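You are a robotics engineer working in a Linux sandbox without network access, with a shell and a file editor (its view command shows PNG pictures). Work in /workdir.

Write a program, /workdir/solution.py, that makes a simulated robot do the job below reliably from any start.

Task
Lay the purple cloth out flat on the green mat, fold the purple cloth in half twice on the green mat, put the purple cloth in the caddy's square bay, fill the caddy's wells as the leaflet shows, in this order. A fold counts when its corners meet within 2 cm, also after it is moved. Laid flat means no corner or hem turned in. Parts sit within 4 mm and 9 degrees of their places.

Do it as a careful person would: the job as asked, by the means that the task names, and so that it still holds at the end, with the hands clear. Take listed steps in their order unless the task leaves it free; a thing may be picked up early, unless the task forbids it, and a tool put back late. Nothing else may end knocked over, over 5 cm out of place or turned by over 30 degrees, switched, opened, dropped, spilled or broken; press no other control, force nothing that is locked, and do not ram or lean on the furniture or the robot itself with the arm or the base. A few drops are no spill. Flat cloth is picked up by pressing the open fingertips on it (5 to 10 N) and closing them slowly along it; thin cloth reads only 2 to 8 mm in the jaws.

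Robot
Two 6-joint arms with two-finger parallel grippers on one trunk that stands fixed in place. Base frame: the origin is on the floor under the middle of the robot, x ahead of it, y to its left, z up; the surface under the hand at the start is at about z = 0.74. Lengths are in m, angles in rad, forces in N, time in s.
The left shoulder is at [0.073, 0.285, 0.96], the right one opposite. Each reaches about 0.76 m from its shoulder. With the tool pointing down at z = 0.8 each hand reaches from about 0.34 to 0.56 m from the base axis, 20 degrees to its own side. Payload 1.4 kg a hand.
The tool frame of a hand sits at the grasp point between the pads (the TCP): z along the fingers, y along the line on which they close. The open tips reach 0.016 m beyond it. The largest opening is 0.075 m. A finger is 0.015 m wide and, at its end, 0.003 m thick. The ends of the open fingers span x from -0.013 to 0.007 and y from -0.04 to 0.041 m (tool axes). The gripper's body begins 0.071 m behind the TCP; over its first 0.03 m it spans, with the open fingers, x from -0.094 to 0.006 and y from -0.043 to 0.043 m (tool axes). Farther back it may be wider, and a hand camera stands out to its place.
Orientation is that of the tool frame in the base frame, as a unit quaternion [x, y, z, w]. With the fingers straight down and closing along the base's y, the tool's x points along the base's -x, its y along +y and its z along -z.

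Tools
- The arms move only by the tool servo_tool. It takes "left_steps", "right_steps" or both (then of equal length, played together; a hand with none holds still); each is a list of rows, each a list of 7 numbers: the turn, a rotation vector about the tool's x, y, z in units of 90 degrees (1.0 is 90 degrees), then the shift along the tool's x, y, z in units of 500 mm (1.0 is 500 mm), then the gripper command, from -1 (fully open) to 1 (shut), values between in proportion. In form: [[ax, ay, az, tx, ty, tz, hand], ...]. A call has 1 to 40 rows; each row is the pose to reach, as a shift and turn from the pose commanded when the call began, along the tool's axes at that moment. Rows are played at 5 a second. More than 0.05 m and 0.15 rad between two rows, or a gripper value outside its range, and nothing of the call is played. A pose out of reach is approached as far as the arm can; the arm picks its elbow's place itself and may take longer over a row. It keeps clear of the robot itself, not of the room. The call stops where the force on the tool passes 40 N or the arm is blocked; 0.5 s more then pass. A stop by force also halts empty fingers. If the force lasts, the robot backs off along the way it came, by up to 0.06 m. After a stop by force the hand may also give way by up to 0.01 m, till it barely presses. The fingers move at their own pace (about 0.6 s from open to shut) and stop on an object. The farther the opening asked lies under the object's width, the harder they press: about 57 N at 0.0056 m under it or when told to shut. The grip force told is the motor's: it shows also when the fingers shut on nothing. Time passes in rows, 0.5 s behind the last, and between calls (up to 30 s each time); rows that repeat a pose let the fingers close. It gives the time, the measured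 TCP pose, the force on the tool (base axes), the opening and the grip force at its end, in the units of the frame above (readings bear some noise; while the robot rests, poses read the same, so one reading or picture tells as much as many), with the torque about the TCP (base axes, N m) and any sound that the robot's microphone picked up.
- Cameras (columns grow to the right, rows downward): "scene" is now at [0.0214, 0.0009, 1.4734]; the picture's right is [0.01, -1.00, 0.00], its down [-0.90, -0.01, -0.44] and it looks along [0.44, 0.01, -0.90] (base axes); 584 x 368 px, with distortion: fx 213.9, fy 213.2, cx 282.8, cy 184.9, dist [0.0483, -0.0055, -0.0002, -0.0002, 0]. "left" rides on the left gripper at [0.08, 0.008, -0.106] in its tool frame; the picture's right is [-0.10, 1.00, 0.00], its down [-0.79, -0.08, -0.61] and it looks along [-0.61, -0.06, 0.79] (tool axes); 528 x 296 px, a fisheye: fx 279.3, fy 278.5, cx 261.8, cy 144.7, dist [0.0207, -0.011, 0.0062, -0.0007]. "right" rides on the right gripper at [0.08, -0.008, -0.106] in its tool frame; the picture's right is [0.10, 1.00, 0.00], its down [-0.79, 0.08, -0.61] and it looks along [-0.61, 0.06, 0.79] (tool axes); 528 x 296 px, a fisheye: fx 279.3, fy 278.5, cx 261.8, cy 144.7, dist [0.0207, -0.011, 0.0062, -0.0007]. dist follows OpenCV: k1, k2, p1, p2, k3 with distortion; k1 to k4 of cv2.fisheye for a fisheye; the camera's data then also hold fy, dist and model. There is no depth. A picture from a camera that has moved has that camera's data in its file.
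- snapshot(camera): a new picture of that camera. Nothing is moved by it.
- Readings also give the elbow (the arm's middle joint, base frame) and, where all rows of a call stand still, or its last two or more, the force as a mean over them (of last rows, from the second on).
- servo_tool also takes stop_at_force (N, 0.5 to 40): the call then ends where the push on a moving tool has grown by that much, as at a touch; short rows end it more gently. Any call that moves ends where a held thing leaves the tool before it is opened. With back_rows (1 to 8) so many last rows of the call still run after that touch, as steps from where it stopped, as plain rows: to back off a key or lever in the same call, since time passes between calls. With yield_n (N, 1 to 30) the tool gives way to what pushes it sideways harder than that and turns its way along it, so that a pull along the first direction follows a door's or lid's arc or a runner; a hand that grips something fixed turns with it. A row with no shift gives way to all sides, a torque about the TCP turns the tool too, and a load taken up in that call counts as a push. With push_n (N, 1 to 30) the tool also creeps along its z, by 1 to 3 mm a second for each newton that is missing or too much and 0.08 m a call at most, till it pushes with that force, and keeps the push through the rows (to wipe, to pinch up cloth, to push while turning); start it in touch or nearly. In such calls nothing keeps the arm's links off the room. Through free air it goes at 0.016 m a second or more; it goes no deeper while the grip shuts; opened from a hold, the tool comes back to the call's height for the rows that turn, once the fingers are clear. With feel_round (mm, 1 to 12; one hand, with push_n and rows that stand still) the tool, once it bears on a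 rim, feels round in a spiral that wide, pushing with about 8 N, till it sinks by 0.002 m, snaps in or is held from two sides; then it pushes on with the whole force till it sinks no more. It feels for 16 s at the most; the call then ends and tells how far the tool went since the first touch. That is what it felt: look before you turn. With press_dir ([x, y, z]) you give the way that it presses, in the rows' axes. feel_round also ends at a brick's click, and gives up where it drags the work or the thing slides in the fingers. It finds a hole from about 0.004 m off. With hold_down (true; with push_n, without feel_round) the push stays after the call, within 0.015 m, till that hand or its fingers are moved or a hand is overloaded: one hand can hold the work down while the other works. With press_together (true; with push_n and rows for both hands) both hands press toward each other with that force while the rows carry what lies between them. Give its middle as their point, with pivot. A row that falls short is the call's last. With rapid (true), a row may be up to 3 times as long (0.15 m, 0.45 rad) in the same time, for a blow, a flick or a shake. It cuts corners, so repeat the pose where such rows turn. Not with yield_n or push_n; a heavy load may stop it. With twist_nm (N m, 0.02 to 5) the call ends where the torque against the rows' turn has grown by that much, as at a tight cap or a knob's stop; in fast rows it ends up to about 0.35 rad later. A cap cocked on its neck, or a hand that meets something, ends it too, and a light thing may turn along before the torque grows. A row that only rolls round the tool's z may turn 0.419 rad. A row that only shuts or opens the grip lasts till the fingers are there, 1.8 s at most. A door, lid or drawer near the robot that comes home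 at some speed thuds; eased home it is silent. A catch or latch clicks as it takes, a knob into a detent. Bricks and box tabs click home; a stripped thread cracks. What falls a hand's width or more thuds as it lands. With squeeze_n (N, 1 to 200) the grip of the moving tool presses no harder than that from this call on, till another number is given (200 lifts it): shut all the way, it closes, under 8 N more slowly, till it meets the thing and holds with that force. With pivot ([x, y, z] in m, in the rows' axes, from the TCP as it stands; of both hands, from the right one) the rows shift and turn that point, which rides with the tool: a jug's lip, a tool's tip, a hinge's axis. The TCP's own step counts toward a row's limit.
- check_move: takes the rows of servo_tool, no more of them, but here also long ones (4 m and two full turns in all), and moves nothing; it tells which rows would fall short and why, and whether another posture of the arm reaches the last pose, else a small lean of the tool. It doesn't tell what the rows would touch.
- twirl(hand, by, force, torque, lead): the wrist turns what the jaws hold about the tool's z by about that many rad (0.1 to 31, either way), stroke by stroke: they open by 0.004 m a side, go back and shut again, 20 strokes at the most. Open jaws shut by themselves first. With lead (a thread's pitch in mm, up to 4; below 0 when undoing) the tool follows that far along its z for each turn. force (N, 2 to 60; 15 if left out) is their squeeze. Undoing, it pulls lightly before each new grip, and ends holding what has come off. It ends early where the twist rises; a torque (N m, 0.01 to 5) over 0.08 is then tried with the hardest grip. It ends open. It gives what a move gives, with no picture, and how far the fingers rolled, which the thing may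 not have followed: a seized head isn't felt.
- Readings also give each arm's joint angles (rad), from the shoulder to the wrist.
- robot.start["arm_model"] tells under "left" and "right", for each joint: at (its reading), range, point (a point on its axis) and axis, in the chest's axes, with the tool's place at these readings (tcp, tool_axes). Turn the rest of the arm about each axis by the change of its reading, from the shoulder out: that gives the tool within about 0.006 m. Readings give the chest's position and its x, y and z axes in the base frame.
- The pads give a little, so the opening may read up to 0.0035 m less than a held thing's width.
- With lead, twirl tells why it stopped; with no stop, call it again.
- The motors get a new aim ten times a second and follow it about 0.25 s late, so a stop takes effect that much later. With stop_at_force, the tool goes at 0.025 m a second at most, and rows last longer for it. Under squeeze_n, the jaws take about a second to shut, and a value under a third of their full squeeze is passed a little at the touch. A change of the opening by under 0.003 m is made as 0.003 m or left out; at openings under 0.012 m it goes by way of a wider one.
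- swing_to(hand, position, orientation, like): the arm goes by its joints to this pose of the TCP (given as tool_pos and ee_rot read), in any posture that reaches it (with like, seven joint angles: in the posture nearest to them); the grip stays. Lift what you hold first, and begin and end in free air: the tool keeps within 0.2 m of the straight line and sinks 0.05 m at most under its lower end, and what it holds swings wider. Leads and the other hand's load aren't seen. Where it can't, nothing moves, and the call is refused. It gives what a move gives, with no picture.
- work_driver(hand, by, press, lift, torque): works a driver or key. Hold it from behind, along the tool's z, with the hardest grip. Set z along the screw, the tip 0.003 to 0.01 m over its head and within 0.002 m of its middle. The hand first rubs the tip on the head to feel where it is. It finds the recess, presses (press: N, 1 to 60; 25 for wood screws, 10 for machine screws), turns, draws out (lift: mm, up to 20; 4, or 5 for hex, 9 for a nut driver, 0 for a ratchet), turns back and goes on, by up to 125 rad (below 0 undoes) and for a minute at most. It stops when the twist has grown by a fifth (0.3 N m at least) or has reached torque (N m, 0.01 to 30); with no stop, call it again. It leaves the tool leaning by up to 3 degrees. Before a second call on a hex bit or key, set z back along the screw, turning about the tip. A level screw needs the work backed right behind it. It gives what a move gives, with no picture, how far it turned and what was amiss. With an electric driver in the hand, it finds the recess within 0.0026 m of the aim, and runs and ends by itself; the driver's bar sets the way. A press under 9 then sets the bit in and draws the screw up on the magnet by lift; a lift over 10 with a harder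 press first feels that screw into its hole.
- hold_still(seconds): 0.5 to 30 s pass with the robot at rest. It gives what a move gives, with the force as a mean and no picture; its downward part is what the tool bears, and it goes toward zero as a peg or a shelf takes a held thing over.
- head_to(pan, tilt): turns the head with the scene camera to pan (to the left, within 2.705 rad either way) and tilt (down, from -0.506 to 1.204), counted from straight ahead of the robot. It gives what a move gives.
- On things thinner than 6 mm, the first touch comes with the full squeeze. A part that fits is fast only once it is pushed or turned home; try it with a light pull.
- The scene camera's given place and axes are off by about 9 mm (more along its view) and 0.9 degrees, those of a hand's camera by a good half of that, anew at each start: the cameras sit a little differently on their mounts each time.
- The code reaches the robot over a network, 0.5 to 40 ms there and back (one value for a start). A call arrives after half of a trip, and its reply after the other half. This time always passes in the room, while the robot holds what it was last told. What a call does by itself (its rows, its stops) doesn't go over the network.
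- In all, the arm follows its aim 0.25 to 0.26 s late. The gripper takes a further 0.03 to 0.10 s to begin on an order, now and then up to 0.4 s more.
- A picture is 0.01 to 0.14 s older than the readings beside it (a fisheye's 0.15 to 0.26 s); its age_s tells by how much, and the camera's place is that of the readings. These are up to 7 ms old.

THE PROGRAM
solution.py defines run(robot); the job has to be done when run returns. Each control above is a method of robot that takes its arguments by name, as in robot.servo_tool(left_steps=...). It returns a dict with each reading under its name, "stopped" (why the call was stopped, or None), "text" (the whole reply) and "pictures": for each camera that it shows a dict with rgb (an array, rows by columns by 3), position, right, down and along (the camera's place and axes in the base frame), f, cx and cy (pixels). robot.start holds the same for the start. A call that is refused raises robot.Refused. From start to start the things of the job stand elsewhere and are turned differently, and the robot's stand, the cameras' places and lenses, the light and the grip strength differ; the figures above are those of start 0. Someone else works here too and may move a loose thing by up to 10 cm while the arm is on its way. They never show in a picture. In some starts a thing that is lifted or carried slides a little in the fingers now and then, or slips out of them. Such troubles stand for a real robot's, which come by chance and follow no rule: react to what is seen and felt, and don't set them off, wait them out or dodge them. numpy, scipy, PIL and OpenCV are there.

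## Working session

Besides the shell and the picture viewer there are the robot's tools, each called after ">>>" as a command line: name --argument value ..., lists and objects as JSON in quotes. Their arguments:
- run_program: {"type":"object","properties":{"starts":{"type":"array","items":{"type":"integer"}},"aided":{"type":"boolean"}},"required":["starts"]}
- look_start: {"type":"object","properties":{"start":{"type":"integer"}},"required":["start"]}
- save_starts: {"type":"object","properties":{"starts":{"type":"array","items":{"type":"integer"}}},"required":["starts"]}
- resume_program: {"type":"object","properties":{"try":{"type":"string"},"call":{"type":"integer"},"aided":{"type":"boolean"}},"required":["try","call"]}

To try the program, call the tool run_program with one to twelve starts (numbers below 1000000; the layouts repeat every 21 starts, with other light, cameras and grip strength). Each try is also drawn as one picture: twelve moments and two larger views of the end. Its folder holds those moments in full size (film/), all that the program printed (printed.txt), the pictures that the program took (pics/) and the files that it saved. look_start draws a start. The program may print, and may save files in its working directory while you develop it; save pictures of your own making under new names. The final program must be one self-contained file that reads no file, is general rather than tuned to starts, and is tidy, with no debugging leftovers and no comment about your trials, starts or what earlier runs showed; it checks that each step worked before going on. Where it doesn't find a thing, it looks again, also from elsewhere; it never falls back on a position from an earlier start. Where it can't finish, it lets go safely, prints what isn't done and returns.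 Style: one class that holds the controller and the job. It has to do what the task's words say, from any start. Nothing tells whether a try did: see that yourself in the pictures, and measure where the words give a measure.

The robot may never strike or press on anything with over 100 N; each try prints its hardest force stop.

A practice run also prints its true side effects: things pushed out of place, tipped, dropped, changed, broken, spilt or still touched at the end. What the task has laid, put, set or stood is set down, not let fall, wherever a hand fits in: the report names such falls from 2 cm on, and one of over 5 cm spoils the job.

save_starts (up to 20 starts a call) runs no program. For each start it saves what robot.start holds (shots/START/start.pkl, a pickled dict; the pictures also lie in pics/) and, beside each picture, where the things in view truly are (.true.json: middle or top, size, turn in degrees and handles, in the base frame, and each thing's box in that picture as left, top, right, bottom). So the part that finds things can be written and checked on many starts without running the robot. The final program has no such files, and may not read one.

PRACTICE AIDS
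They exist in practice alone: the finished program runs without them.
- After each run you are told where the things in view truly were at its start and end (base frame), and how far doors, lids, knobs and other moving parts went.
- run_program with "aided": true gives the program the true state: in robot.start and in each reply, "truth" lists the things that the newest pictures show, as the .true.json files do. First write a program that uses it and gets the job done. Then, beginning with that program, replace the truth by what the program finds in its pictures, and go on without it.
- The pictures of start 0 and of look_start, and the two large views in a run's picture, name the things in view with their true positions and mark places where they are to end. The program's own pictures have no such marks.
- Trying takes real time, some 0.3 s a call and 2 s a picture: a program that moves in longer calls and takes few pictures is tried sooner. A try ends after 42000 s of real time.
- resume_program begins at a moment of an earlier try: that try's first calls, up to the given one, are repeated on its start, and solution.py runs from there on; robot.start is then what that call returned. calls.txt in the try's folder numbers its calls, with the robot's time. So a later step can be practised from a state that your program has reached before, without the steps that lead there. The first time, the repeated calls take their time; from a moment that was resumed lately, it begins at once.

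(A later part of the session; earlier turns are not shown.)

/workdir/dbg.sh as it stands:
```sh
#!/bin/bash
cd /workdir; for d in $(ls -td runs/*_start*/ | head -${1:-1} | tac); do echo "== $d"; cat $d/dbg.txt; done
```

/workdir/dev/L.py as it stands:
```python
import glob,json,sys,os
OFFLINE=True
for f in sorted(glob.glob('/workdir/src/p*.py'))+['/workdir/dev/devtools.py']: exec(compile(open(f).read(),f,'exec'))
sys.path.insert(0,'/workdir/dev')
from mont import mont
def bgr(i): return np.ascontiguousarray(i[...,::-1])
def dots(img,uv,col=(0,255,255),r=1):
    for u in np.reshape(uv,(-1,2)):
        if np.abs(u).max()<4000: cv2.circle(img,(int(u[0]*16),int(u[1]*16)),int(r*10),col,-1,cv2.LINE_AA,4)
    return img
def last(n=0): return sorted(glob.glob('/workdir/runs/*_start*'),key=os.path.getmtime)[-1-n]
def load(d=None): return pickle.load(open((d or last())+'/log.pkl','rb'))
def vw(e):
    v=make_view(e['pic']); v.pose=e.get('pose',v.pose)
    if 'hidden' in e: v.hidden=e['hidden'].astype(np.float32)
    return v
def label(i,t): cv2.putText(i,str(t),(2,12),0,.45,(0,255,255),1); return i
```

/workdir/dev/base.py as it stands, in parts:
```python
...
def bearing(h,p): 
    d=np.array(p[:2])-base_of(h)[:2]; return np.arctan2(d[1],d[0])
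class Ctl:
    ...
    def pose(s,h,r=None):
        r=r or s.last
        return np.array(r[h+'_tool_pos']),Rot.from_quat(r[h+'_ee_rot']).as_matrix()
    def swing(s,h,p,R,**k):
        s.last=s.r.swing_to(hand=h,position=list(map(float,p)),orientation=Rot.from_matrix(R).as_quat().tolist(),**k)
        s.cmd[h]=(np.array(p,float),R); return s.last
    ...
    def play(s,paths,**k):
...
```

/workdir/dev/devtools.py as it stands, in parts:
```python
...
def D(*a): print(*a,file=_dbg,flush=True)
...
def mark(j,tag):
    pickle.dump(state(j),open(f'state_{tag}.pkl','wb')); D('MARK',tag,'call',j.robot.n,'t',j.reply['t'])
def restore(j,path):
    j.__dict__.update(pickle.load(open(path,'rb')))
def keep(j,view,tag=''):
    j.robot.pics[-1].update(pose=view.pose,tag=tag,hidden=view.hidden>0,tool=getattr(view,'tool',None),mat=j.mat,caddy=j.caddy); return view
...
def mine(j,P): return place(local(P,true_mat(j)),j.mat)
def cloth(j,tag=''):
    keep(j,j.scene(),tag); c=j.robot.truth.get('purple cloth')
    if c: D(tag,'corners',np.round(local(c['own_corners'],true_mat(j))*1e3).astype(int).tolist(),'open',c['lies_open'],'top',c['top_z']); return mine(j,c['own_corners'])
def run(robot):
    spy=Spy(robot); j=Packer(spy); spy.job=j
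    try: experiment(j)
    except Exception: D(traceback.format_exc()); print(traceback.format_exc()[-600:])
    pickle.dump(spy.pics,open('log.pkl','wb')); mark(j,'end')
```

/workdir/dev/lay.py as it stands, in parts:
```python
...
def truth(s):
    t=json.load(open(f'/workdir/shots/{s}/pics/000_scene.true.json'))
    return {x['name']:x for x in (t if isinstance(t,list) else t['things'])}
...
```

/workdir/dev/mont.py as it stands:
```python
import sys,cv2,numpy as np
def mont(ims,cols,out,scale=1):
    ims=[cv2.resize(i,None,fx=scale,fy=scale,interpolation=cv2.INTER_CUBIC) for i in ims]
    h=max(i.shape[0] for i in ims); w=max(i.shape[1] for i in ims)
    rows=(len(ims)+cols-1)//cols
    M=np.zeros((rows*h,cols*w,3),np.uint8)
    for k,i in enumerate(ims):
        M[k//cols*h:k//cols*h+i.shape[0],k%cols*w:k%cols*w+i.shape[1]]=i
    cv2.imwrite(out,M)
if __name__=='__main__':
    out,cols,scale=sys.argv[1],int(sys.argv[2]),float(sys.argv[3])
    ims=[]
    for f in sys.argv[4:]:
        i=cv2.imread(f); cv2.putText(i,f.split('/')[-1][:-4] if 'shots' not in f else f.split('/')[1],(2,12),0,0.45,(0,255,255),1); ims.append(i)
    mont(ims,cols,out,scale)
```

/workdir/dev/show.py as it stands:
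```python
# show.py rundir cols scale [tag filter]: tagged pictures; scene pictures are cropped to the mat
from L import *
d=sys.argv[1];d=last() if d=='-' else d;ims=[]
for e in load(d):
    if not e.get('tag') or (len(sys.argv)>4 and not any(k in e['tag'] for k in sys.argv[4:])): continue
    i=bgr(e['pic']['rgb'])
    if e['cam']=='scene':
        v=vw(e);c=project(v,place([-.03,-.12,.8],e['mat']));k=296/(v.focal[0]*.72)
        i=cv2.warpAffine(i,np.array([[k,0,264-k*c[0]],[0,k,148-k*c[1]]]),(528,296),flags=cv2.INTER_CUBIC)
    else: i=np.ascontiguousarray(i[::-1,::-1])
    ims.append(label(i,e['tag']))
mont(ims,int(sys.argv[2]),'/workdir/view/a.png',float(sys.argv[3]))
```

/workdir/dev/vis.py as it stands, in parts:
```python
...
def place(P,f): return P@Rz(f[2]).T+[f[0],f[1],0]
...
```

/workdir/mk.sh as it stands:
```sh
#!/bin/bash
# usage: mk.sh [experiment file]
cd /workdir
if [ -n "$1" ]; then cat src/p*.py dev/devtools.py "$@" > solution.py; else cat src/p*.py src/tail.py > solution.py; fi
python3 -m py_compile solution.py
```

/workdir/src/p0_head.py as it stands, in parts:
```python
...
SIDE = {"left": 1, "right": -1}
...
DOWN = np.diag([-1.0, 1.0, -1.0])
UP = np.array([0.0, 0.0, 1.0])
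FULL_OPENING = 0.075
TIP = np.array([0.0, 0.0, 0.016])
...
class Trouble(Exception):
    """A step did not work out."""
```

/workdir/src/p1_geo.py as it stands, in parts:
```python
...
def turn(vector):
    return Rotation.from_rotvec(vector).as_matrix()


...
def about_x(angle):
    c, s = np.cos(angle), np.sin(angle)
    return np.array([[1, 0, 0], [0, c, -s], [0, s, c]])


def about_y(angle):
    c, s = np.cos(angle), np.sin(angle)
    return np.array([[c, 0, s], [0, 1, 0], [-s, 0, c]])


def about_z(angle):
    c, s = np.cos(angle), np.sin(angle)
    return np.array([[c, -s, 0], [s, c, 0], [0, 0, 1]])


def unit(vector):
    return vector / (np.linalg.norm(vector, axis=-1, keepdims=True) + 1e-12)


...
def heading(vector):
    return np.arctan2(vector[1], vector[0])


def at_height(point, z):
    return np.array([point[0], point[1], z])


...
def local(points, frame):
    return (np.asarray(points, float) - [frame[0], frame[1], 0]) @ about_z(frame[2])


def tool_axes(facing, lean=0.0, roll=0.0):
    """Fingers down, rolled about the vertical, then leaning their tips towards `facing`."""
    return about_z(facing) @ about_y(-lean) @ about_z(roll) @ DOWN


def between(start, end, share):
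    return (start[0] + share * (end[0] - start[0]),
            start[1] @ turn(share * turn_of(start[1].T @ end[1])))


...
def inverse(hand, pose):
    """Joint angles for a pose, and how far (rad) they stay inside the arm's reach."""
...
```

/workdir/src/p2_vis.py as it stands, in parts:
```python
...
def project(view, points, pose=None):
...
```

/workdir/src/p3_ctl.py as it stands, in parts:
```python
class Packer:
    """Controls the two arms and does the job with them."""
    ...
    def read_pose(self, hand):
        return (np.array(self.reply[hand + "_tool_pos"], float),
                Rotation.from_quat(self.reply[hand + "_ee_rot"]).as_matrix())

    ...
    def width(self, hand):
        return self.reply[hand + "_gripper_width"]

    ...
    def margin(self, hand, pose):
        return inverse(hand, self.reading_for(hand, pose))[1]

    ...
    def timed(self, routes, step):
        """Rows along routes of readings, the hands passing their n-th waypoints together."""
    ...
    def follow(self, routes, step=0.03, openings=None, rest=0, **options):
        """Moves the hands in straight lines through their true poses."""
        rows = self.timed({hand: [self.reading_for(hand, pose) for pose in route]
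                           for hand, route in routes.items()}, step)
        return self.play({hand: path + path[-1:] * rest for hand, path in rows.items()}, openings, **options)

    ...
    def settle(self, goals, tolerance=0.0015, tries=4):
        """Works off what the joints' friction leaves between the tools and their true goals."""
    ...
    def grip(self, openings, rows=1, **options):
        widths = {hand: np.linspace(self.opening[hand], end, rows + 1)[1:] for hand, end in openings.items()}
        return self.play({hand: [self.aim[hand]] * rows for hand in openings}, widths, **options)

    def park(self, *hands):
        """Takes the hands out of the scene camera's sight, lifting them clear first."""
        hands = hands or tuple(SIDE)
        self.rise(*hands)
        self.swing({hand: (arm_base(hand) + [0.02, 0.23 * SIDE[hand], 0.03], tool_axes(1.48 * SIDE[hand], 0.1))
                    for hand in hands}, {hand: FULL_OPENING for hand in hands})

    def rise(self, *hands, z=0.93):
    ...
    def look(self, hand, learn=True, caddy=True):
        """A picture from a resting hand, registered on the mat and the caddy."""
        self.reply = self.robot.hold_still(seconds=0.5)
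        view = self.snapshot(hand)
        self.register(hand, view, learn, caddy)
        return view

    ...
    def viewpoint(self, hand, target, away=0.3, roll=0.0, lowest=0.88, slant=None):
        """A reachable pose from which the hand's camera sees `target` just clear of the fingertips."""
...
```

```bash
cd /workdir; cat > dev/cl.py <<'E'
def tp(tip,R): return (np.array(tip)-R@TIP,R)
def M(j,x,y,z=.742): return place([x,y,z],j.mat)
def least_lean(j,h,tip,roll,want=.1,maxlean=1.5):
    f=bearing(h,tip)
    for lean in sorted(np.arange(-.6,maxlean,.025),key=abs):
        if inverse(h,tp(tip,tool_axes(f,lean,roll)))[1]>want-.15 and j.margin(h,tp(tip,tool_axes(f,lean,roll)))>want: return lean
    return None
def track(j,h,tips,closings,k=None):
    """poses along tips with the closing line at the given headings"""
    closings=np.broadcast_to(closings,len(tips)); out=[]
    rolls=np.unwrap([c-np.pi/2-bearing(h,t) for t,c in zip(tips,closings)])
    for kk in (range(-3,4) if k is None else [k]):
        r=rolls+kk*np.pi; out.append((np.abs(r).max(),kk,r))
    _,k,r=min(out); r=np.clip(r,-1.85,1.85)
    leans=[least_lean(j,h,t,x) for t,x in zip(tips,r)]
    D('track',h,'roll',np.round(r[[0,-1]],2),'lean',[None if l is None else round(l,2) for l in leans][::max(1,len(leans)//6)])
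    j.kk=k
    return [tp(t,tool_axes(bearing(h,t),l,x)) for t,l,x in zip(tips,leans,r)]
def tipof(j,h):
    p,R=j.pose(h); return p+R@TIP
def rep(j,h,tag=''):
    D(tag,h,'tip',np.round(local(tipof(j,h),j.mat)*1e3,1),'w %.4f'%j.width(h),'F',j.reply[h+'_force'],'ff',j.reply[h+'_finger_force'],'aim-read',np.round((j.aim[h][0]-j.read_pose(h)[0])*1e3,1),'t',j.reply['t'])
def pinch(j,h,pose,w=.04,depth=.015,look=False,n=8):
    R=pose[1]; tip=pose[0]+R@TIP
    j.swing({h:tp(tip+.07*UP,R)},{h:w})
    j.follow({h:[tp(tip+.035*UP,R)]}); j.settle({h:tp(tip+.035*UP,R)})
    if look: keep(j,j.look(h),h+' above')
    a=j.aim[h]
    j.play(j.timed({h:[(a[0]-(.035+depth)*UP,a[1])]},.01)); rep(j,h,'down')
    j.grip({h:0},n); rep(j,h,'pinched')
def start10(j):
    restore(j,'/workdir/runs/006_start10/state_cal.pkl')
    j.robot.truth.update({t['name']:t for t in pickle.load(open('/workdir/runs/006_start10/log.pkl','rb'))[-1]['truth']})
def peek(j,h,target,away,slant,tag,roll=0,lowest=.8):
    p=j.viewpoint(h,target,away,roll,lowest,slant)
    j.swing({h:p},{h:FULL_OPENING}); return keep(j,j.look(h),tag)
E
cat > dev/e5.py <<'E'
def experiment(j):
    start10(j)
    A,B,C,Dd=cloth(j,'start')
    peek(j,'right',A,.2,1.1,'A side'); peek(j,'right',M(j,-.19,-.31),.2,1.1,'B side',lowest=.86); j.park('right')
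    peek(j,'left',M(j,-.19,-.28),.2,1.1,'B left');peek(j,'left',M(j,.09,-.26),.2,1.1,'D left')
    u=unit(at_height(A-B,0)); n=np.cross(UP,u)
    b=at_height(B+.015*u+.004*n,.742); h='left'
    P=track(j,h,[b,b+.1*UP,M(j,-.1,-.1,1.0),M(j,.05,.05,1.16)],heading(n))
    j.rise(h); pinch(j,h,P[0],depth=.008)
    for i,p in enumerate(P[1:]):
        j.follow({h:[p]},.02); cloth(j,'up%d'%i); rep(j,h)
    mark(j,'hang')
    j.swing({'right':(np.array([.33,-.1,.98]),tool_axes(1.0,1.5,0))}); keep(j,j.look('right',learn=False),'hang'); j.park('right')
    P=track(j,h,[M(j,.08,.08,1.13),M(j,-.02,-.02,1.0),M(j,-.12,-.12,.86),M(j,-.2,-.2,.76)],heading(n)+np.array([.3,.8,1.1,1.1]),j.kk)
    for i,p in enumerate(P):
        j.follow({h:[p]},.02); cloth(j,'down%d'%i); rep(j,h)
    j.grip({h:.05},3); j.park(h); cloth(j,'laid')
E
./mk.sh dev/cl.py dev/e5.py
```

```text
(no output)
```

>>> resume_program --try "runs/006_start10" --call 35 --aided true

```text
start 10: the program ran to its end; ended at 124 s after 43 calls; force stops 0; side effects: none; picture: runs/008_start10/film.png
truly, at the start (base frame, m): purple cloth middle [0.482, 0.069, 0.749], its own corners [[0.571, 0.008, 0.762], [0.306, 0.12, 0.766], [0.362, 0.109, 0.748], [0.652, 0.096, 0.743]], 43% lying open; green mat top [0.548, 0.356, 0.741], turned -93.0 degrees; caddy's square bay top [0.554, -0.123, 0.745], turned -93.0 degrees; wax tin middle [0.314, -0.125, 0.76], turned -27.0 degrees; chrome paste tin middle [0.35, -0.248, 0.76], turned -39.0 degrees; alloy polish bottle middle [0.312, -0.05, 0.782], turned 32.0 degrees; touch-up paint bottle middle [0.354, -0.328, 0.77], turned 153.0 degrees; visor spray bottle middle [0.404, -0.327, 0.785], turned -62.0 degrees; saddle soap bottle middle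 [0.417, -0.05, 0.78], turned 150.0 degrees; spoke brush middle [0.394, -0.154, 0.777], turned 117.0 degrees; caddy middle [0.551, -0.184, 0.755], turned -93.0 degrees; polishing kit leaflet middle [0.779, -0.16, 0.873], turned -96.0 degrees
truly, at the end (base frame, m): purple cloth middle [0.481, 0.284, 0.757], its own corners [[0.471, 0.332, 0.757], [0.368, 0.114, 0.745], [0.513, 0.255, 0.745], [0.637, 0.401, 0.746]], 43% lying open; green mat top [0.548, 0.356, 0.741], turned -93.0 degrees; caddy's square bay top [0.554, -0.123, 0.745], turned -93.0 degrees; wax tin middle [0.314, -0.125, 0.76], turned -27.0 degrees; chrome paste tin middle [0.35, -0.248, 0.76], turned -39.0 degrees; alloy polish bottle middle [0.312, -0.05, 0.782], turned 32.0 degrees; touch-up paint bottle middle [0.354, -0.328, 0.77], turned 153.0 degrees; visor spray bottle middle [0.404, -0.327, 0.785], turned -62.0 degrees; saddle soap bottle middle [0.417, -0.05, 0.78], turned 150.0 degrees; spoke brush middle [0.394, -0.154, 0.777], turned 117.0 degrees; orange t-shirt middle [0.423, 0.751, 0.778], its own corners (two of the hem, then the upper outer ends) [[0.349, 0.754, 0.741], [0.421, 0.764, 0.741], [0.472, 0.653, 0.741], [0.377, 0.836, 0.741]], the middle of its top edge [0.501, 0.737, 0.747], 19% lying open
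```

```bash
cd /workdir; ./dbg.sh; cd dev; python3 show.py - 3 0.9
```

```text
== runs/008_start10/
start corners [[40, -346, 762], [-230, -248, 766], [-173, -256, 748], [117, -254, 743]] open 0.43 top 0.766
track left roll [ 0.25 -0.58] lean [np.float64(0.0), np.float64(0.0), np.float64(0.2), np.float64(1.0)]
down left tip [-213.7 -251.3  740. ] w 0.0400 F [0.4, 1.1, 10.2] ff 0.0 aim-read [ -4.3   1.9 -11.2] t 83.1
pinched left tip [-212.9 -253.1  740.2] w 0.0037 F [-0.8, -0.6, 5.4] ff 53.7 aim-read [ -4.9   3.7 -11.4] t 87.3
up0 corners [[-1, -342, 762], [-233, -245, 865], [-173, -264, 824], [83, -257, 744]] open 0.36 top 0.866
 left tip [-218.  -248.4  835.9] w 0.0037 F [-0.3, 0.2, -1.5] ff 54.1 aim-read [ 3.4 -0.9  6. ] t 89.0
up1 corners [[-111, -111, 785], [-123, -96, 1026], [-200, -172, 798], [-52, -254, 750]] open 0.14 top 1.03
 left tip [-102.6 -101.3  999.3] w 0.0037 F [-4.2, 0.3, -2.4] ff 54.3 aim-read [2.6 1.1 0.7] t 92.2
up2 corners [[76, 86, 956], [12, 47, 1163], [13, 0, 933], [97, 4, 802]] open 0.14 top 1.19
 left tip [  44.6   45.9 1154.6] w 0.0031 F [-5.8, -2.0, -4.3] ff 53.9 aim-read [5.5 3.8 5. ] t 95.3
MARK hang call 27 t 95.3
track left roll [-0.32  1.19] lean [np.float64(1.05), np.float64(0.35), np.float64(0.0), np.float64(0.0)]
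down0 corners [[95, 121, 939], [42, 72, 1139], [43, 27, 917], [133, 56, 785]] open 0.14 top 1.172
 left tip [  75.8   76.6 1133.8] w 0.0031 F [0.5, -1.0, 1.4] ff 53.8 aim-read [ 4.3  3.2 -3.9] t 106.7
down1 corners [[-21, 17, 794], [-44, -22, 1028], [14, -85, 785], [101, 52, 746]] open 0.17 top 1.036
 left tip [ -20.5  -16.9 1003. ] w 0.0031 F [-2.0, -0.8, -0.8] ff 54.3 aim-read [ 0.4 -2.9 -2.9] t 109.2
down2 corners [[-53, -13, 768], [-129, -126, 891], [-29, -101, 745], [99, 54, 748]] open 0.29 top 0.891
 left tip [-117.5 -117.5  859.2] w 0.0031 F [2.3, 0.3, 1.0] ff 53.7 aim-read [-2.5 -2.4  0.8] t 111.8
down3 corners [[-76, -29, 756], [-205, -207, 795], [-31, -103, 745], [87, 49, 745]] open 0.37 top 0.795
 left tip [-193.4 -198.9  763.7] w 0.0031 F [2.0, 0.7, 0.6] ff 53.9 aim-read [-6.4 -0.9 -3.5] t 113.9
laid corners [[-76, -28, 757], [-168, -251, 745], [-30, -103, 745], [87, 49, 746]] open 0.43 top 0.782
MARK end call 43 t 124.5
```

View /workdir/view/a.png

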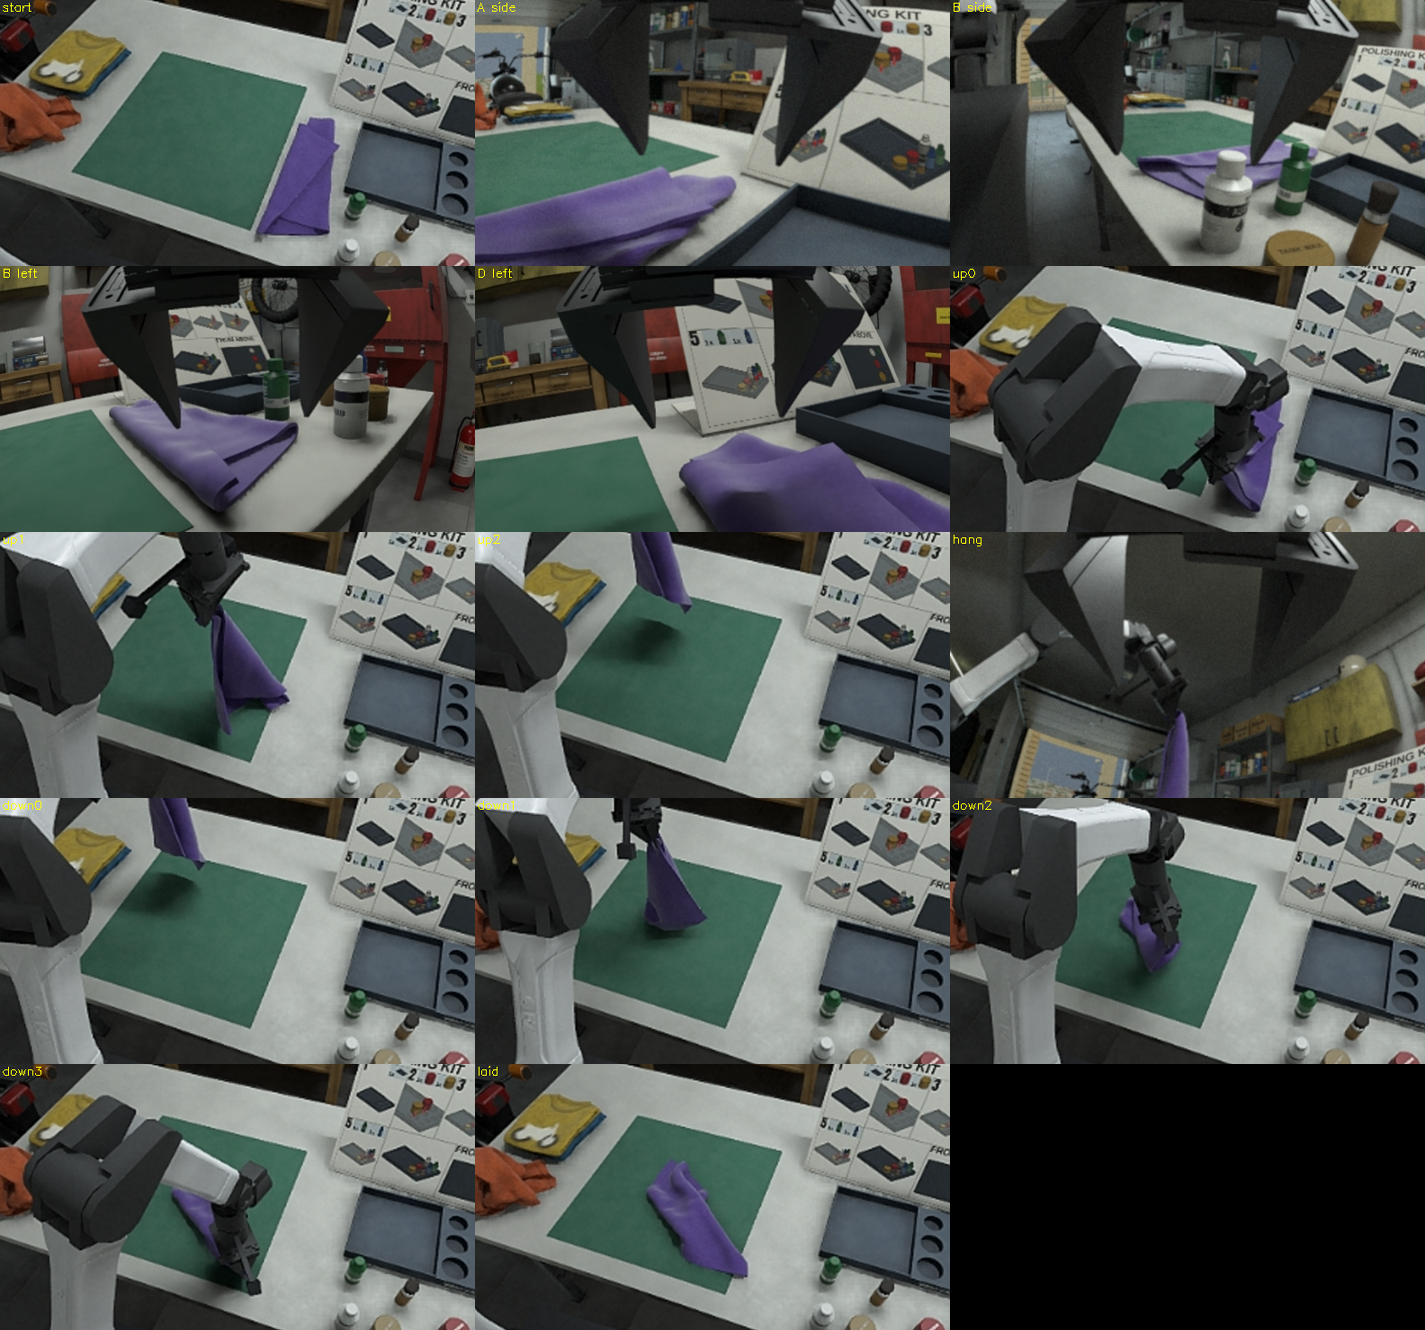

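```bash
cd /workdir; cat >> dev/cl.py <<'E'
def jaw_axes(closing,tilt=0,lean=0,flip=0):
    """fingers point down, tips tilted towards `closing` by tilt, and leaning across it"""
    return about_z(closing-np.pi/2)@about_x(tilt)@about_y(-lean)@about_z(np.pi*flip)@DOWN
def best_jaw(j,h,tips,closing,tilt=0,want=.1):
    for lean in sorted(np.arange(-1,1.01,.025),key=abs):
        o=[(min(j.margin(h,tp(t,jaw_axes(closing,tilt,lean,f))) for t in tips),f) for f in (0,1)]
        if max(o)[0]>want: D('jaw',h,'lean %.2f flip %d'%(lean,max(o)[1])); return jaw_axes(closing,tilt,lean,max(o)[1])
def goto(j,h,pose,step=.01,**k):
    j.follow({h:[pose]},step,**k); j.settle({h:pose})
def variant():
    return eval(open('/workdir/dev/variant.txt').read())
E
cat > dev/e6.py <<'E'
def experiment(j):
    start10(j); v=variant(); D(v)
    A,B,C,Dd=mine(j,j.robot.truth['purple cloth']['own_corners'])
    u=unit(at_height(A-B,0)); n=np.cross(UP,u); h='right'
    w=v['w']; c=heading(n)+v.get('dc',0); d=about_z(c)[:,0]
    R=best_jaw(j,h,[A,A+.08*UP],c,v['tilt'])
    y=R[:,1]*np.sign(R[:,1]@d)
    def at(s,z,w): return tp(at_height(A-v['back']*u+s*d,z)+y*w/2,R)   # outer fingertip
    s0,z0=v['path'][0]
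    j.swing({h:at(s0,.85,w)},{h:w}); goto(j,h,at(s0,.785,w),.02); j.look(h); goto(j,h,at(s0,z0,w)); keep(j,j.look(h),'p0')
    for s,z in v['path'][1:]: goto(j,h,at(s,z,w),.005)
    keep(j,j.look(h),'p1')
    j.grip({h:0},6); rep(j,h,'pinched')
    p,_=j.pose(h); j.follow({h:[(p+[0,0,.06],R)]},.01); rep(j,h,'up'); keep(j,j.look(h),'up'); cloth(j,'')
E
./mk.sh dev/cl.py dev/e6.py; echo "dict(w=.03,tilt=0,back=.015,path=[(-.012,.754)])" > dev/variant.txt
```

```text
(no output)
```

>>> resume_program --try "runs/006_start10" --call 35 --aided true

```text
start 10: the program ran to its end; ended at 82 s after 21 calls; force stops 0; side effects: pk cloth is still touched; picture: runs/009_start10/film.png
truly, at the start (base frame, m): purple cloth middle [0.482, 0.069, 0.749], its own corners [[0.571, 0.008, 0.762], [0.306, 0.12, 0.766], [0.362, 0.109, 0.748], [0.652, 0.096, 0.743]], 43% lying open; green mat top [0.548, 0.356, 0.741], turned -93.0 degrees; caddy's square bay top [0.554, -0.123, 0.745], turned -93.0 degrees; wax tin middle [0.314, -0.125, 0.76], turned -27.0 degrees; chrome paste tin middle [0.35, -0.248, 0.76], turned -39.0 degrees; alloy polish bottle middle [0.312, -0.05, 0.782], turned 32.0 degrees; touch-up paint bottle middle [0.354, -0.328, 0.77], turned 153.0 degrees; visor spray bottle middle [0.404, -0.327, 0.785], turned -62.0 degrees; saddle soap bottle middle [0.417, -0.05, 0.78], turned 150.0 degrees; spoke brush middle [0.394, -0.154, 0.777], turned 117.0 degrees; caddy middle [0.551, -0.184, 0.755], turned -93.0 degrees; polishing kit leaflet middle [0.779, -0.16, 0.873], turned -96.0 degrees
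truly, at the end (base frame, m): purple cloth middle [0.48, 0.059, 0.753], its own corners [[0.56, 0.011, 0.79], [0.307, 0.111, 0.763], [0.364, 0.109, 0.748], [0.651, 0.072, 0.746]], 39% lying open; green mat top [0.548, 0.356, 0.741], turned -93.0 degrees; caddy's square bay top [0.554, -0.123, 0.745], turned -93.0 degrees; wax tin middle [0.314, -0.125, 0.76], turned -27.0 degrees; alloy polish bottle middle [0.312, -0.05, 0.782], turned 32.0 degrees; touch-up paint bottle middle [0.354, -0.328, 0.77], turned 153.0 degrees; visor spray bottle middle [0.404, -0.327, 0.785], turned -62.0 degrees; saddle soap bottle middle [0.417, -0.05, 0.78], turned 150.0 degrees; caddy middle [0.551, -0.184, 0.755], turned -93.0 degrees; polishing kit leaflet middle [0.779, -0.16, 0.873], turned -96.0 degrees; orange t-shirt middle [0.423, 0.751, 0.778], its own corners (two of the hem, then the upper outer ends) [[0.349, 0.754, 0.741], [0.421, 0.764, 0.741], [0.472, 0.653, 0.741], [0.377, 0.836, 0.741]], the middle of its top edge [0.501, 0.737, 0.747], 19% lying open
```

```bash
cd /workdir; echo "dict(w=.03,tilt=.7,dc=.5,back=0.003,path=[(-.015,.748),(.008,.748),(.012,.76),(.025,.764)])" > dev/variant.txt
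```

```text
(no output)
```

>>> resume_program --try "runs/006_start10" --call 35 --aided true

```text
start 10: the program ran to its end; ended at 89 s after 34 calls; force stops 0; side effects: pk cloth is still touched; picture: runs/010_start10/film.png
truly, at the start (base frame, m): purple cloth middle [0.482, 0.069, 0.749], its own corners [[0.571, 0.008, 0.762], [0.306, 0.12, 0.766], [0.362, 0.109, 0.748], [0.652, 0.096, 0.743]], 43% lying open; green mat top [0.548, 0.356, 0.741], turned -93.0 degrees; caddy's square bay top [0.554, -0.123, 0.745], turned -93.0 degrees; wax tin middle [0.314, -0.125, 0.76], turned -27.0 degrees; chrome paste tin middle [0.35, -0.248, 0.76], turned -39.0 degrees; alloy polish bottle middle [0.312, -0.05, 0.782], turned 32.0 degrees; touch-up paint bottle middle [0.354, -0.328, 0.77], turned 153.0 degrees; visor spray bottle middle [0.404, -0.327, 0.785], turned -62.0 degrees; saddle soap bottle middle [0.417, -0.05, 0.78], turned 150.0 degrees; spoke brush middle [0.394, -0.154, 0.777], turned 117.0 degrees; caddy middle [0.551, -0.184, 0.755], turned -93.0 degrees; polishing kit leaflet middle [0.779, -0.16, 0.873], turned -96.0 degrees
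truly, at the end (base frame, m): purple cloth middle [0.482, 0.069, 0.752], its own corners [[0.565, 0.029, 0.83], [0.306, 0.12, 0.766], [0.362, 0.109, 0.748], [0.652, 0.096, 0.744]], 42% lying open; green mat top [0.548, 0.356, 0.741], turned -93.0 degrees; caddy's square bay top [0.554, -0.123, 0.745], turned -93.0 degrees; wax tin middle [0.314, -0.125, 0.76], turned -27.0 degrees; chrome paste tin middle [0.35, -0.248, 0.76], turned -39.0 degrees; alloy polish bottle middle [0.312, -0.05, 0.782], turned 32.0 degrees; saddle soap bottle middle [0.417, -0.05, 0.78], turned 150.0 degrees; spoke brush middle [0.394, -0.154, 0.777], turned 117.0 degrees; caddy middle [0.551, -0.184, 0.755], turned -93.0 degrees; polishing kit leaflet middle [0.779, -0.16, 0.873], turned -96.0 degrees; orange t-shirt middle [0.423, 0.751, 0.778], its own corners (two of the hem, then the upper outer ends) [[0.349, 0.754, 0.741], [0.421, 0.764, 0.741], [0.472, 0.653, 0.741], [0.377, 0.836, 0.741]], the middle of its top edge [0.501, 0.737, 0.747], 19% lying open
```

```bash
cd /workdir; ./dbg.sh 2; cd dev; cat > show.py <<'E'
# show.py rundir|-|N(last N runs) cols scale [tag filter]: tagged pictures; scene pictures are cropped to the mat
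from L import *
d=sys.argv[1];ds=[last()] if d=='-' else [last(i) for i in range(int(d))][::-1] if d.isdigit() else sorted(glob.glob('/workdir/runs/'+d));ims=[]
for d in ds:
  for e in load(d):
    if not e.get('tag') or (len(sys.argv)>4 and not any(k in e['tag'] for k in sys.argv[4:])): continue
    i=bgr(e['pic']['rgb'])
    if e['cam']=='scene':
        v=vw(e);c=project(v,place([-.03,-.12,.8],e['mat']));k=296/(v.focal[0]*.72)
        i=cv2.warpAffine(i,np.array([[k,0,264-k*c[0]],[0,k,148-k*c[1]]]),(528,296),flags=cv2.INTER_CUBIC)
    else: i=np.ascontiguousarray(i[::-1,::-1])
    ims.append(label(i,(d.split('/')[-1]+' ' if len(ds)>1 else '')+e['tag']))
mont(ims,int(sys.argv[2]),'/workdir/view/a.png',float(sys.argv[3]))
E
python3 show.py 2 3 0.9
```

```text
== runs/009_start10/
{'w': 0.03, 'tilt': 0, 'back': 0.015, 'path': [(-0.012, 0.754)]}
jaw right lean 0.73 flip 0
pinched right tip [  27.5 -338.2  752.6] w 0.0031 F [0.6, 1.9, 2.3] ff 54.1 aim-read [ -5.7  -6.2 -11.4] t 78.5
up right tip [  24.6 -339.7  798.6] w 0.0031 F [4.6, 4.2, -1.0] ff 54.2 aim-read [ 2.7  0.9 14.2] t 80.6
 corners [[29, -344, 790], [-228, -257, 763], [-171, -256, 748], [117, -278, 746]] open 0.39 top 0.801
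MARK end call 21 t 81.6
== runs/010_start10/
{'w': 0.03, 'tilt': 0.7, 'dc': 0.5, 'back': 0.003, 'path': [(-0.015, 0.748), (0.008, 0.748), (0.012, 0.76), (0.025, 0.764)]}
jaw right lean 0.23 flip 0
pinched right tip [  32.8 -309.9  773.8] w 0.0024 F [-1.0, -1.1, 1.0] ff 54.5 aim-read [-3.   1.4 -7.6] t 85.6
up right tip [  30.9 -313.4  818. ] w 0.0024 F [0.6, -0.6, -1.0] ff 53.9 aim-read [ 1.5  3.  16. ] t 87.5
 corners [[33, -326, 830], [-230, -248, 766], [-173, -256, 748], [117, -254, 744]] open 0.42 top 0.83
MARK end call 34 t 88.5
```

View /workdir/view/a.png

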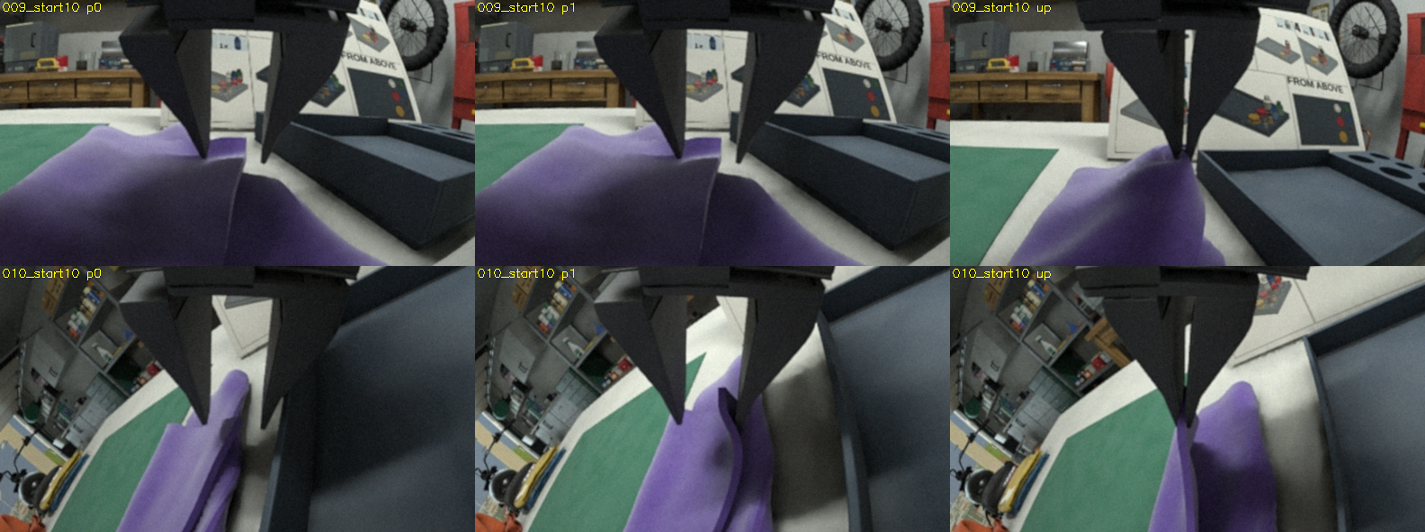

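```bash
cd /workdir; python3 - <<'E'
s=open('dev/devtools.py').read()
s=s.replace("    try: experiment(j)\n","""    moves=[]; play=Packer.play
    def logged(self,paths,*a,**k):
        before={h:(self.aim[h],self.read_pose(h)) for h in paths}; r=play(self,paths,*a,**k)
        for h in paths: moves.append(dict(n=spy.n,hand=h,before=before[h],path=paths[h],aim=self.aim[h],read=self.read_pose(h),q=self.reply[h+'_joint angles'],F=self.reply[h+'_force'],opt=k,ok=r,t=self.reply['t']))
        return r
    Packer.play=logged
    try: experiment(j)
""").replace("    pickle.dump(spy.pics,","    pickle.dump(moves,open('moves.pkl','wb')); pickle.dump(spy.pics,")
open('dev/devtools.py','w').write(s)
E
cat >> dev/cl.py <<'E'
def reachable(j,h,tip,axes,want=.1):
    across=about_z(bearing(h,tip))[:,1]
    for lean in sorted(np.arange(-1.2,1.6,.02),key=abs):
        R=turn(-lean*across)@axes
        for _ in range(2):
            q6=inverse(h,tp(tip,R))[0][5]; R=R@about_z(SIDE[h]*(q6-np.clip(q6,-1.85,1.85)))
        if inverse(h,tp(tip,R))[1]>want-.15 and j.margin(h,tp(tip,R))>want: return tp(tip,R)
    raise Trouble(f'{h} cannot reach {tip}')
def carry(j,routes,step=.02,**k):
    """routes: hand -> list of (tip, ideal axes)"""
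    out={h:[] for h in routes}; last={h:(tipof(j,h),j.pose(h)[1]) for h in routes}
    for stage in zip(*routes.values()):
        G=dict(zip(routes,stage)); n=int(max(np.linalg.norm(G[h][0]-last[h][0]) for h in G)/step)+1
        for h in G:
            out[h]+=[reachable(j,h,*between(last[h],G[h],(i+1)/n)) for i in range(n)]; last[h]=G[h]
    return j.follow(out,step*1.5,**k)
def scoopA(j,A,B):
    u=unit(at_height(A-B,0)); n=np.cross(UP,u); h='right'; w=.03; c=heading(n)+.5; d=about_z(c)[:,0]
    R=best_jaw(j,h,[A,A+.08*UP],c,.7); y=R[:,1]*np.sign(R[:,1]@d)
    def at(s,z,w): return tp(at_height(A-.003*u+s*d,z)+y*w/2,R)
    j.swing({h:at(-.015,.85,w)},{h:w}); goto(j,h,at(-.015,.785,w),.02); j.look(h)
    for s,z in [(-.015,.748),(.008,.748),(.012,.76),(.025,.764)]: goto(j,h,at(s,z,w),.007)
    j.grip({h:0},4); rep(j,h,'A')
E
cat > dev/e7.py <<'E'
def experiment(j):
    start10(j)
    A,B,C,Dd=mine(j,j.robot.truth['purple cloth']['own_corners'])
    scoopA(j,A,B)
    u=unit(at_height(A-B,0)); n=np.cross(UP,u); h='left'; y=j.mat[2]
    b=at_height(B+.012*u+.004*n,.752)
    pinch(j,h,reachable(j,h,b,jaw_axes(y+1.5)),depth=0.005,n=4,look=True); keep(j,j.look(h),'B'); mark(j,'both')
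    for k,(z,ang,c,tr,tl) in enumerate([(.86,-.3,(-.11,-.26),.5,0),(.97,-.9,(-.1,-.17),.5,0),(1.06,-1.57,(-.08,-.055),.6,.4),(1.06,-1.57,(.08,-.055),.9,.7),(.9,-1.57,(-.05,-.055),.7,.7),(.77,-1.57,(-.17,-.055),.7,.7),(.75,-1.57,(-.19,-.055),.8,.8)]):
        d=about_z(y+ang)[:,0]*.13; m=M(j,*c,z)
        carry(j,{'right':[(m+d,jaw_axes(y+ang+2.1,tr))],'left':[(m-d,jaw_axes(y+ang+1.7,tl))]})
        if k>=2:
            j.settle({'right':tp(m+d,j.pose('right')[1]),'left':tp(m-d,j.pose('left')[1])},.004); cloth(j,'k%d'%k); rep(j,'left'); rep(j,'right')
        if k==2: mark(j,'hang')
    keep(j,j.look('left'),'L'); keep(j,j.look('right'),'R'); mark(j,'down')
    j.grip({'left':.03,'right':.03},3)
    j.follow({h:[(j.pose(h)[0]-.04*about_z(y)[:,0]+.01*UP,j.pose(h)[1])] for h in SIDE},.01)
    j.park(); cloth(j,'laid')
E
./mk.sh dev/cl.py dev/e7.py
```

```text
(no output)
```

>>> resume_program --try "runs/006_start10" --call 35 --aided true

```text
start 10: the program ran to its end; ended at 133 s after 64 calls; force stops 0; side effects: none; picture: runs/011_start10/film.png
truly, at the start (base frame, m): purple cloth middle [0.482, 0.069, 0.749], its own corners [[0.571, 0.008, 0.762], [0.306, 0.12, 0.766], [0.362, 0.109, 0.748], [0.652, 0.096, 0.743]], 43% lying open; green mat top [0.548, 0.356, 0.741], turned -93.0 degrees; caddy's square bay top [0.554, -0.123, 0.745], turned -93.0 degrees; wax tin middle [0.314, -0.125, 0.76], turned -27.0 degrees; chrome paste tin middle [0.35, -0.248, 0.76], turned -39.0 degrees; alloy polish bottle middle [0.312, -0.05, 0.782], turned 32.0 degrees; touch-up paint bottle middle [0.354, -0.328, 0.77], turned 153.0 degrees; visor spray bottle middle [0.404, -0.327, 0.785], turned -62.0 degrees; saddle soap bottle middle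 [0.417, -0.05, 0.78], turned 150.0 degrees; spoke brush middle [0.394, -0.154, 0.777], turned 117.0 degrees; caddy middle [0.551, -0.184, 0.755], turned -93.0 degrees; polishing kit leaflet middle [0.779, -0.16, 0.873], turned -96.0 degrees
truly, at the end (base frame, m): purple cloth middle [0.479, 0.315, 0.746], its own corners [[0.328, 0.168, 0.744], [0.319, 0.433, 0.751], [0.613, 0.471, 0.744], [0.622, 0.17, 0.744]], 96% lying open; green mat top [0.548, 0.356, 0.741], turned -93.0 degrees; caddy's square bay top [0.554, -0.123, 0.745], turned -93.0 degrees; wax tin middle [0.314, -0.125, 0.76], turned -27.0 degrees; chrome paste tin middle [0.35, -0.248, 0.76], turned -39.0 degrees; alloy polish bottle middle [0.312, -0.05, 0.782], turned 32.0 degrees; touch-up paint bottle middle [0.354, -0.328, 0.77], turned 153.0 degrees; visor spray bottle middle [0.404, -0.327, 0.785], turned -62.0 degrees; saddle soap bottle middle [0.417, -0.05, 0.78], turned 150.0 degrees; spoke brush middle [0.394, -0.154, 0.777], turned 117.0 degrees; orange t-shirt middle [0.423, 0.751, 0.778], its own corners (two of the hem, then the upper outer ends) [[0.349, 0.754, 0.741], [0.421, 0.764, 0.741], [0.472, 0.653, 0.741], [0.377, 0.836, 0.741]], the middle of its top edge [0.501, 0.737, 0.747], 19% lying open
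```

```bash
cd /workdir; ./dbg.sh; cd dev; python3 show.py - 3 0.9
```

```text
== runs/011_start10/
jaw right lean 0.23 flip 0
A right tip [  32.3 -308.9  773.9] w 0.0024 F [-1.1, -0.5, -0.4] ff 37.5 aim-read [-2.4 -0.2 -7. ] t 80.1
down left tip [-218.5 -248.5  747.4] w 0.0400 F [-1.1, 0.9, 1.5] ff 0.1 aim-read [-1.9  2.8 -4.1] t 87.8
pinched left tip [-218.3 -248.6  746.1] w 0.0031 F [0.5, -0.5, -0.5] ff 20.3 aim-read [-2.   2.9 -2.8] t 94.5
MARK both call 32 t 95.5
k2 corners [[-85, -200, 1067], [-89, 80, 1084], [-57, 108, 793], [-74, -190, 769]] open 0.14 top 1.084
 left tip [ -78.7   75.1 1059.3] w 0.0029 F [-2.7, -1.5, -2.0] ff 19.6 aim-read [4.3 1.8 1.8] t 104.3
 right tip [ -81.  -184.2 1057.6] w 0.0024 F [0.6, -0.3, 1.0] ff 37.6 aim-read [ 1.3  2.8 -5. ] t 104.3
MARK hang call 38 t 104.3
k3 corners [[69, -201, 1069], [65, 80, 1083], [92, 107, 795], [58, -189, 778]] open 0.13 top 1.084
 left tip [  82.3   75.1 1061.9] w 0.0029 F [-3.7, 0.4, -2.0] ff 19.1 aim-read [ 1.1 -0.3 -2.6] t 108.2
 right tip [  80.4 -183.9 1062.3] w 0.0024 F [-0.1, -0.7, -0.8] ff 37.8 aim-read [ 2.1 -1.3 -6.5] t 108.2
k4 corners [[-50, -198, 911], [-68, 79, 920], [59, 118, 744], [82, -181, 744]] open 0.53 top 0.921
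 left tip [-50.7  75.1 898.7] w 0.0029 F [1.0, -0.1, -1.2] ff 19.6 aim-read [0.3 0.6 7. ] t 112.4
 right tip [ -50.9 -185.7  900. ] w 0.0024 F [2.5, 4.5, -0.4] ff 37.6 aim-read [-0.5  2.8 11.3] t 112.4
k5 corners [[-167, -197, 779], [-186, 80, 794], [59, 118, 744], [82, -181, 744]] open 0.91 top 0.795
 left tip [-168.4   75.5  771.8] w 0.0029 F [1.5, 0.6, 1.7] ff 19.5 aim-read [-1.7 -0.3 -1.8] t 116.2
 right tip [-170.8 -187.4  766.9] w 0.0024 F [-0.8, -3.5, 0.9] ff 37.9 aim-read [-2.6  0.3 -4.9] t 116.2
k6 corners [[-189, -191, 764], [-210, 79, 770], [59, 118, 744], [83, -182, 744]] open 0.94 top 0.771
 left tip [-191.7   73.9  749.4] w 0.0029 F [0.1, -1.1, 1.3] ff 19.9 aim-read [-3.1  0.3 -1.2] t 119.5
 right tip [-189.8 -182.4  752.2] w 0.0024 F [-1.2, 0.4, 1.7] ff 37.2 aim-read [ -4.5 -13.3 -20.6] t 119.5
MARK down call 59 t 121.6
  ! 61 servo_tool None [('right hand out of reach, approached as far as the arm can', "row 3 (row 3: the arm would meet the robot's body; short by 0.006 m and 0.017 rad)")]
laid corners [[-210, -199, 744], [-233, 65, 751], [59, 118, 744], [83, -182, 744]] open 0.96 top 0.768
MARK end call 64 t 132.9
```

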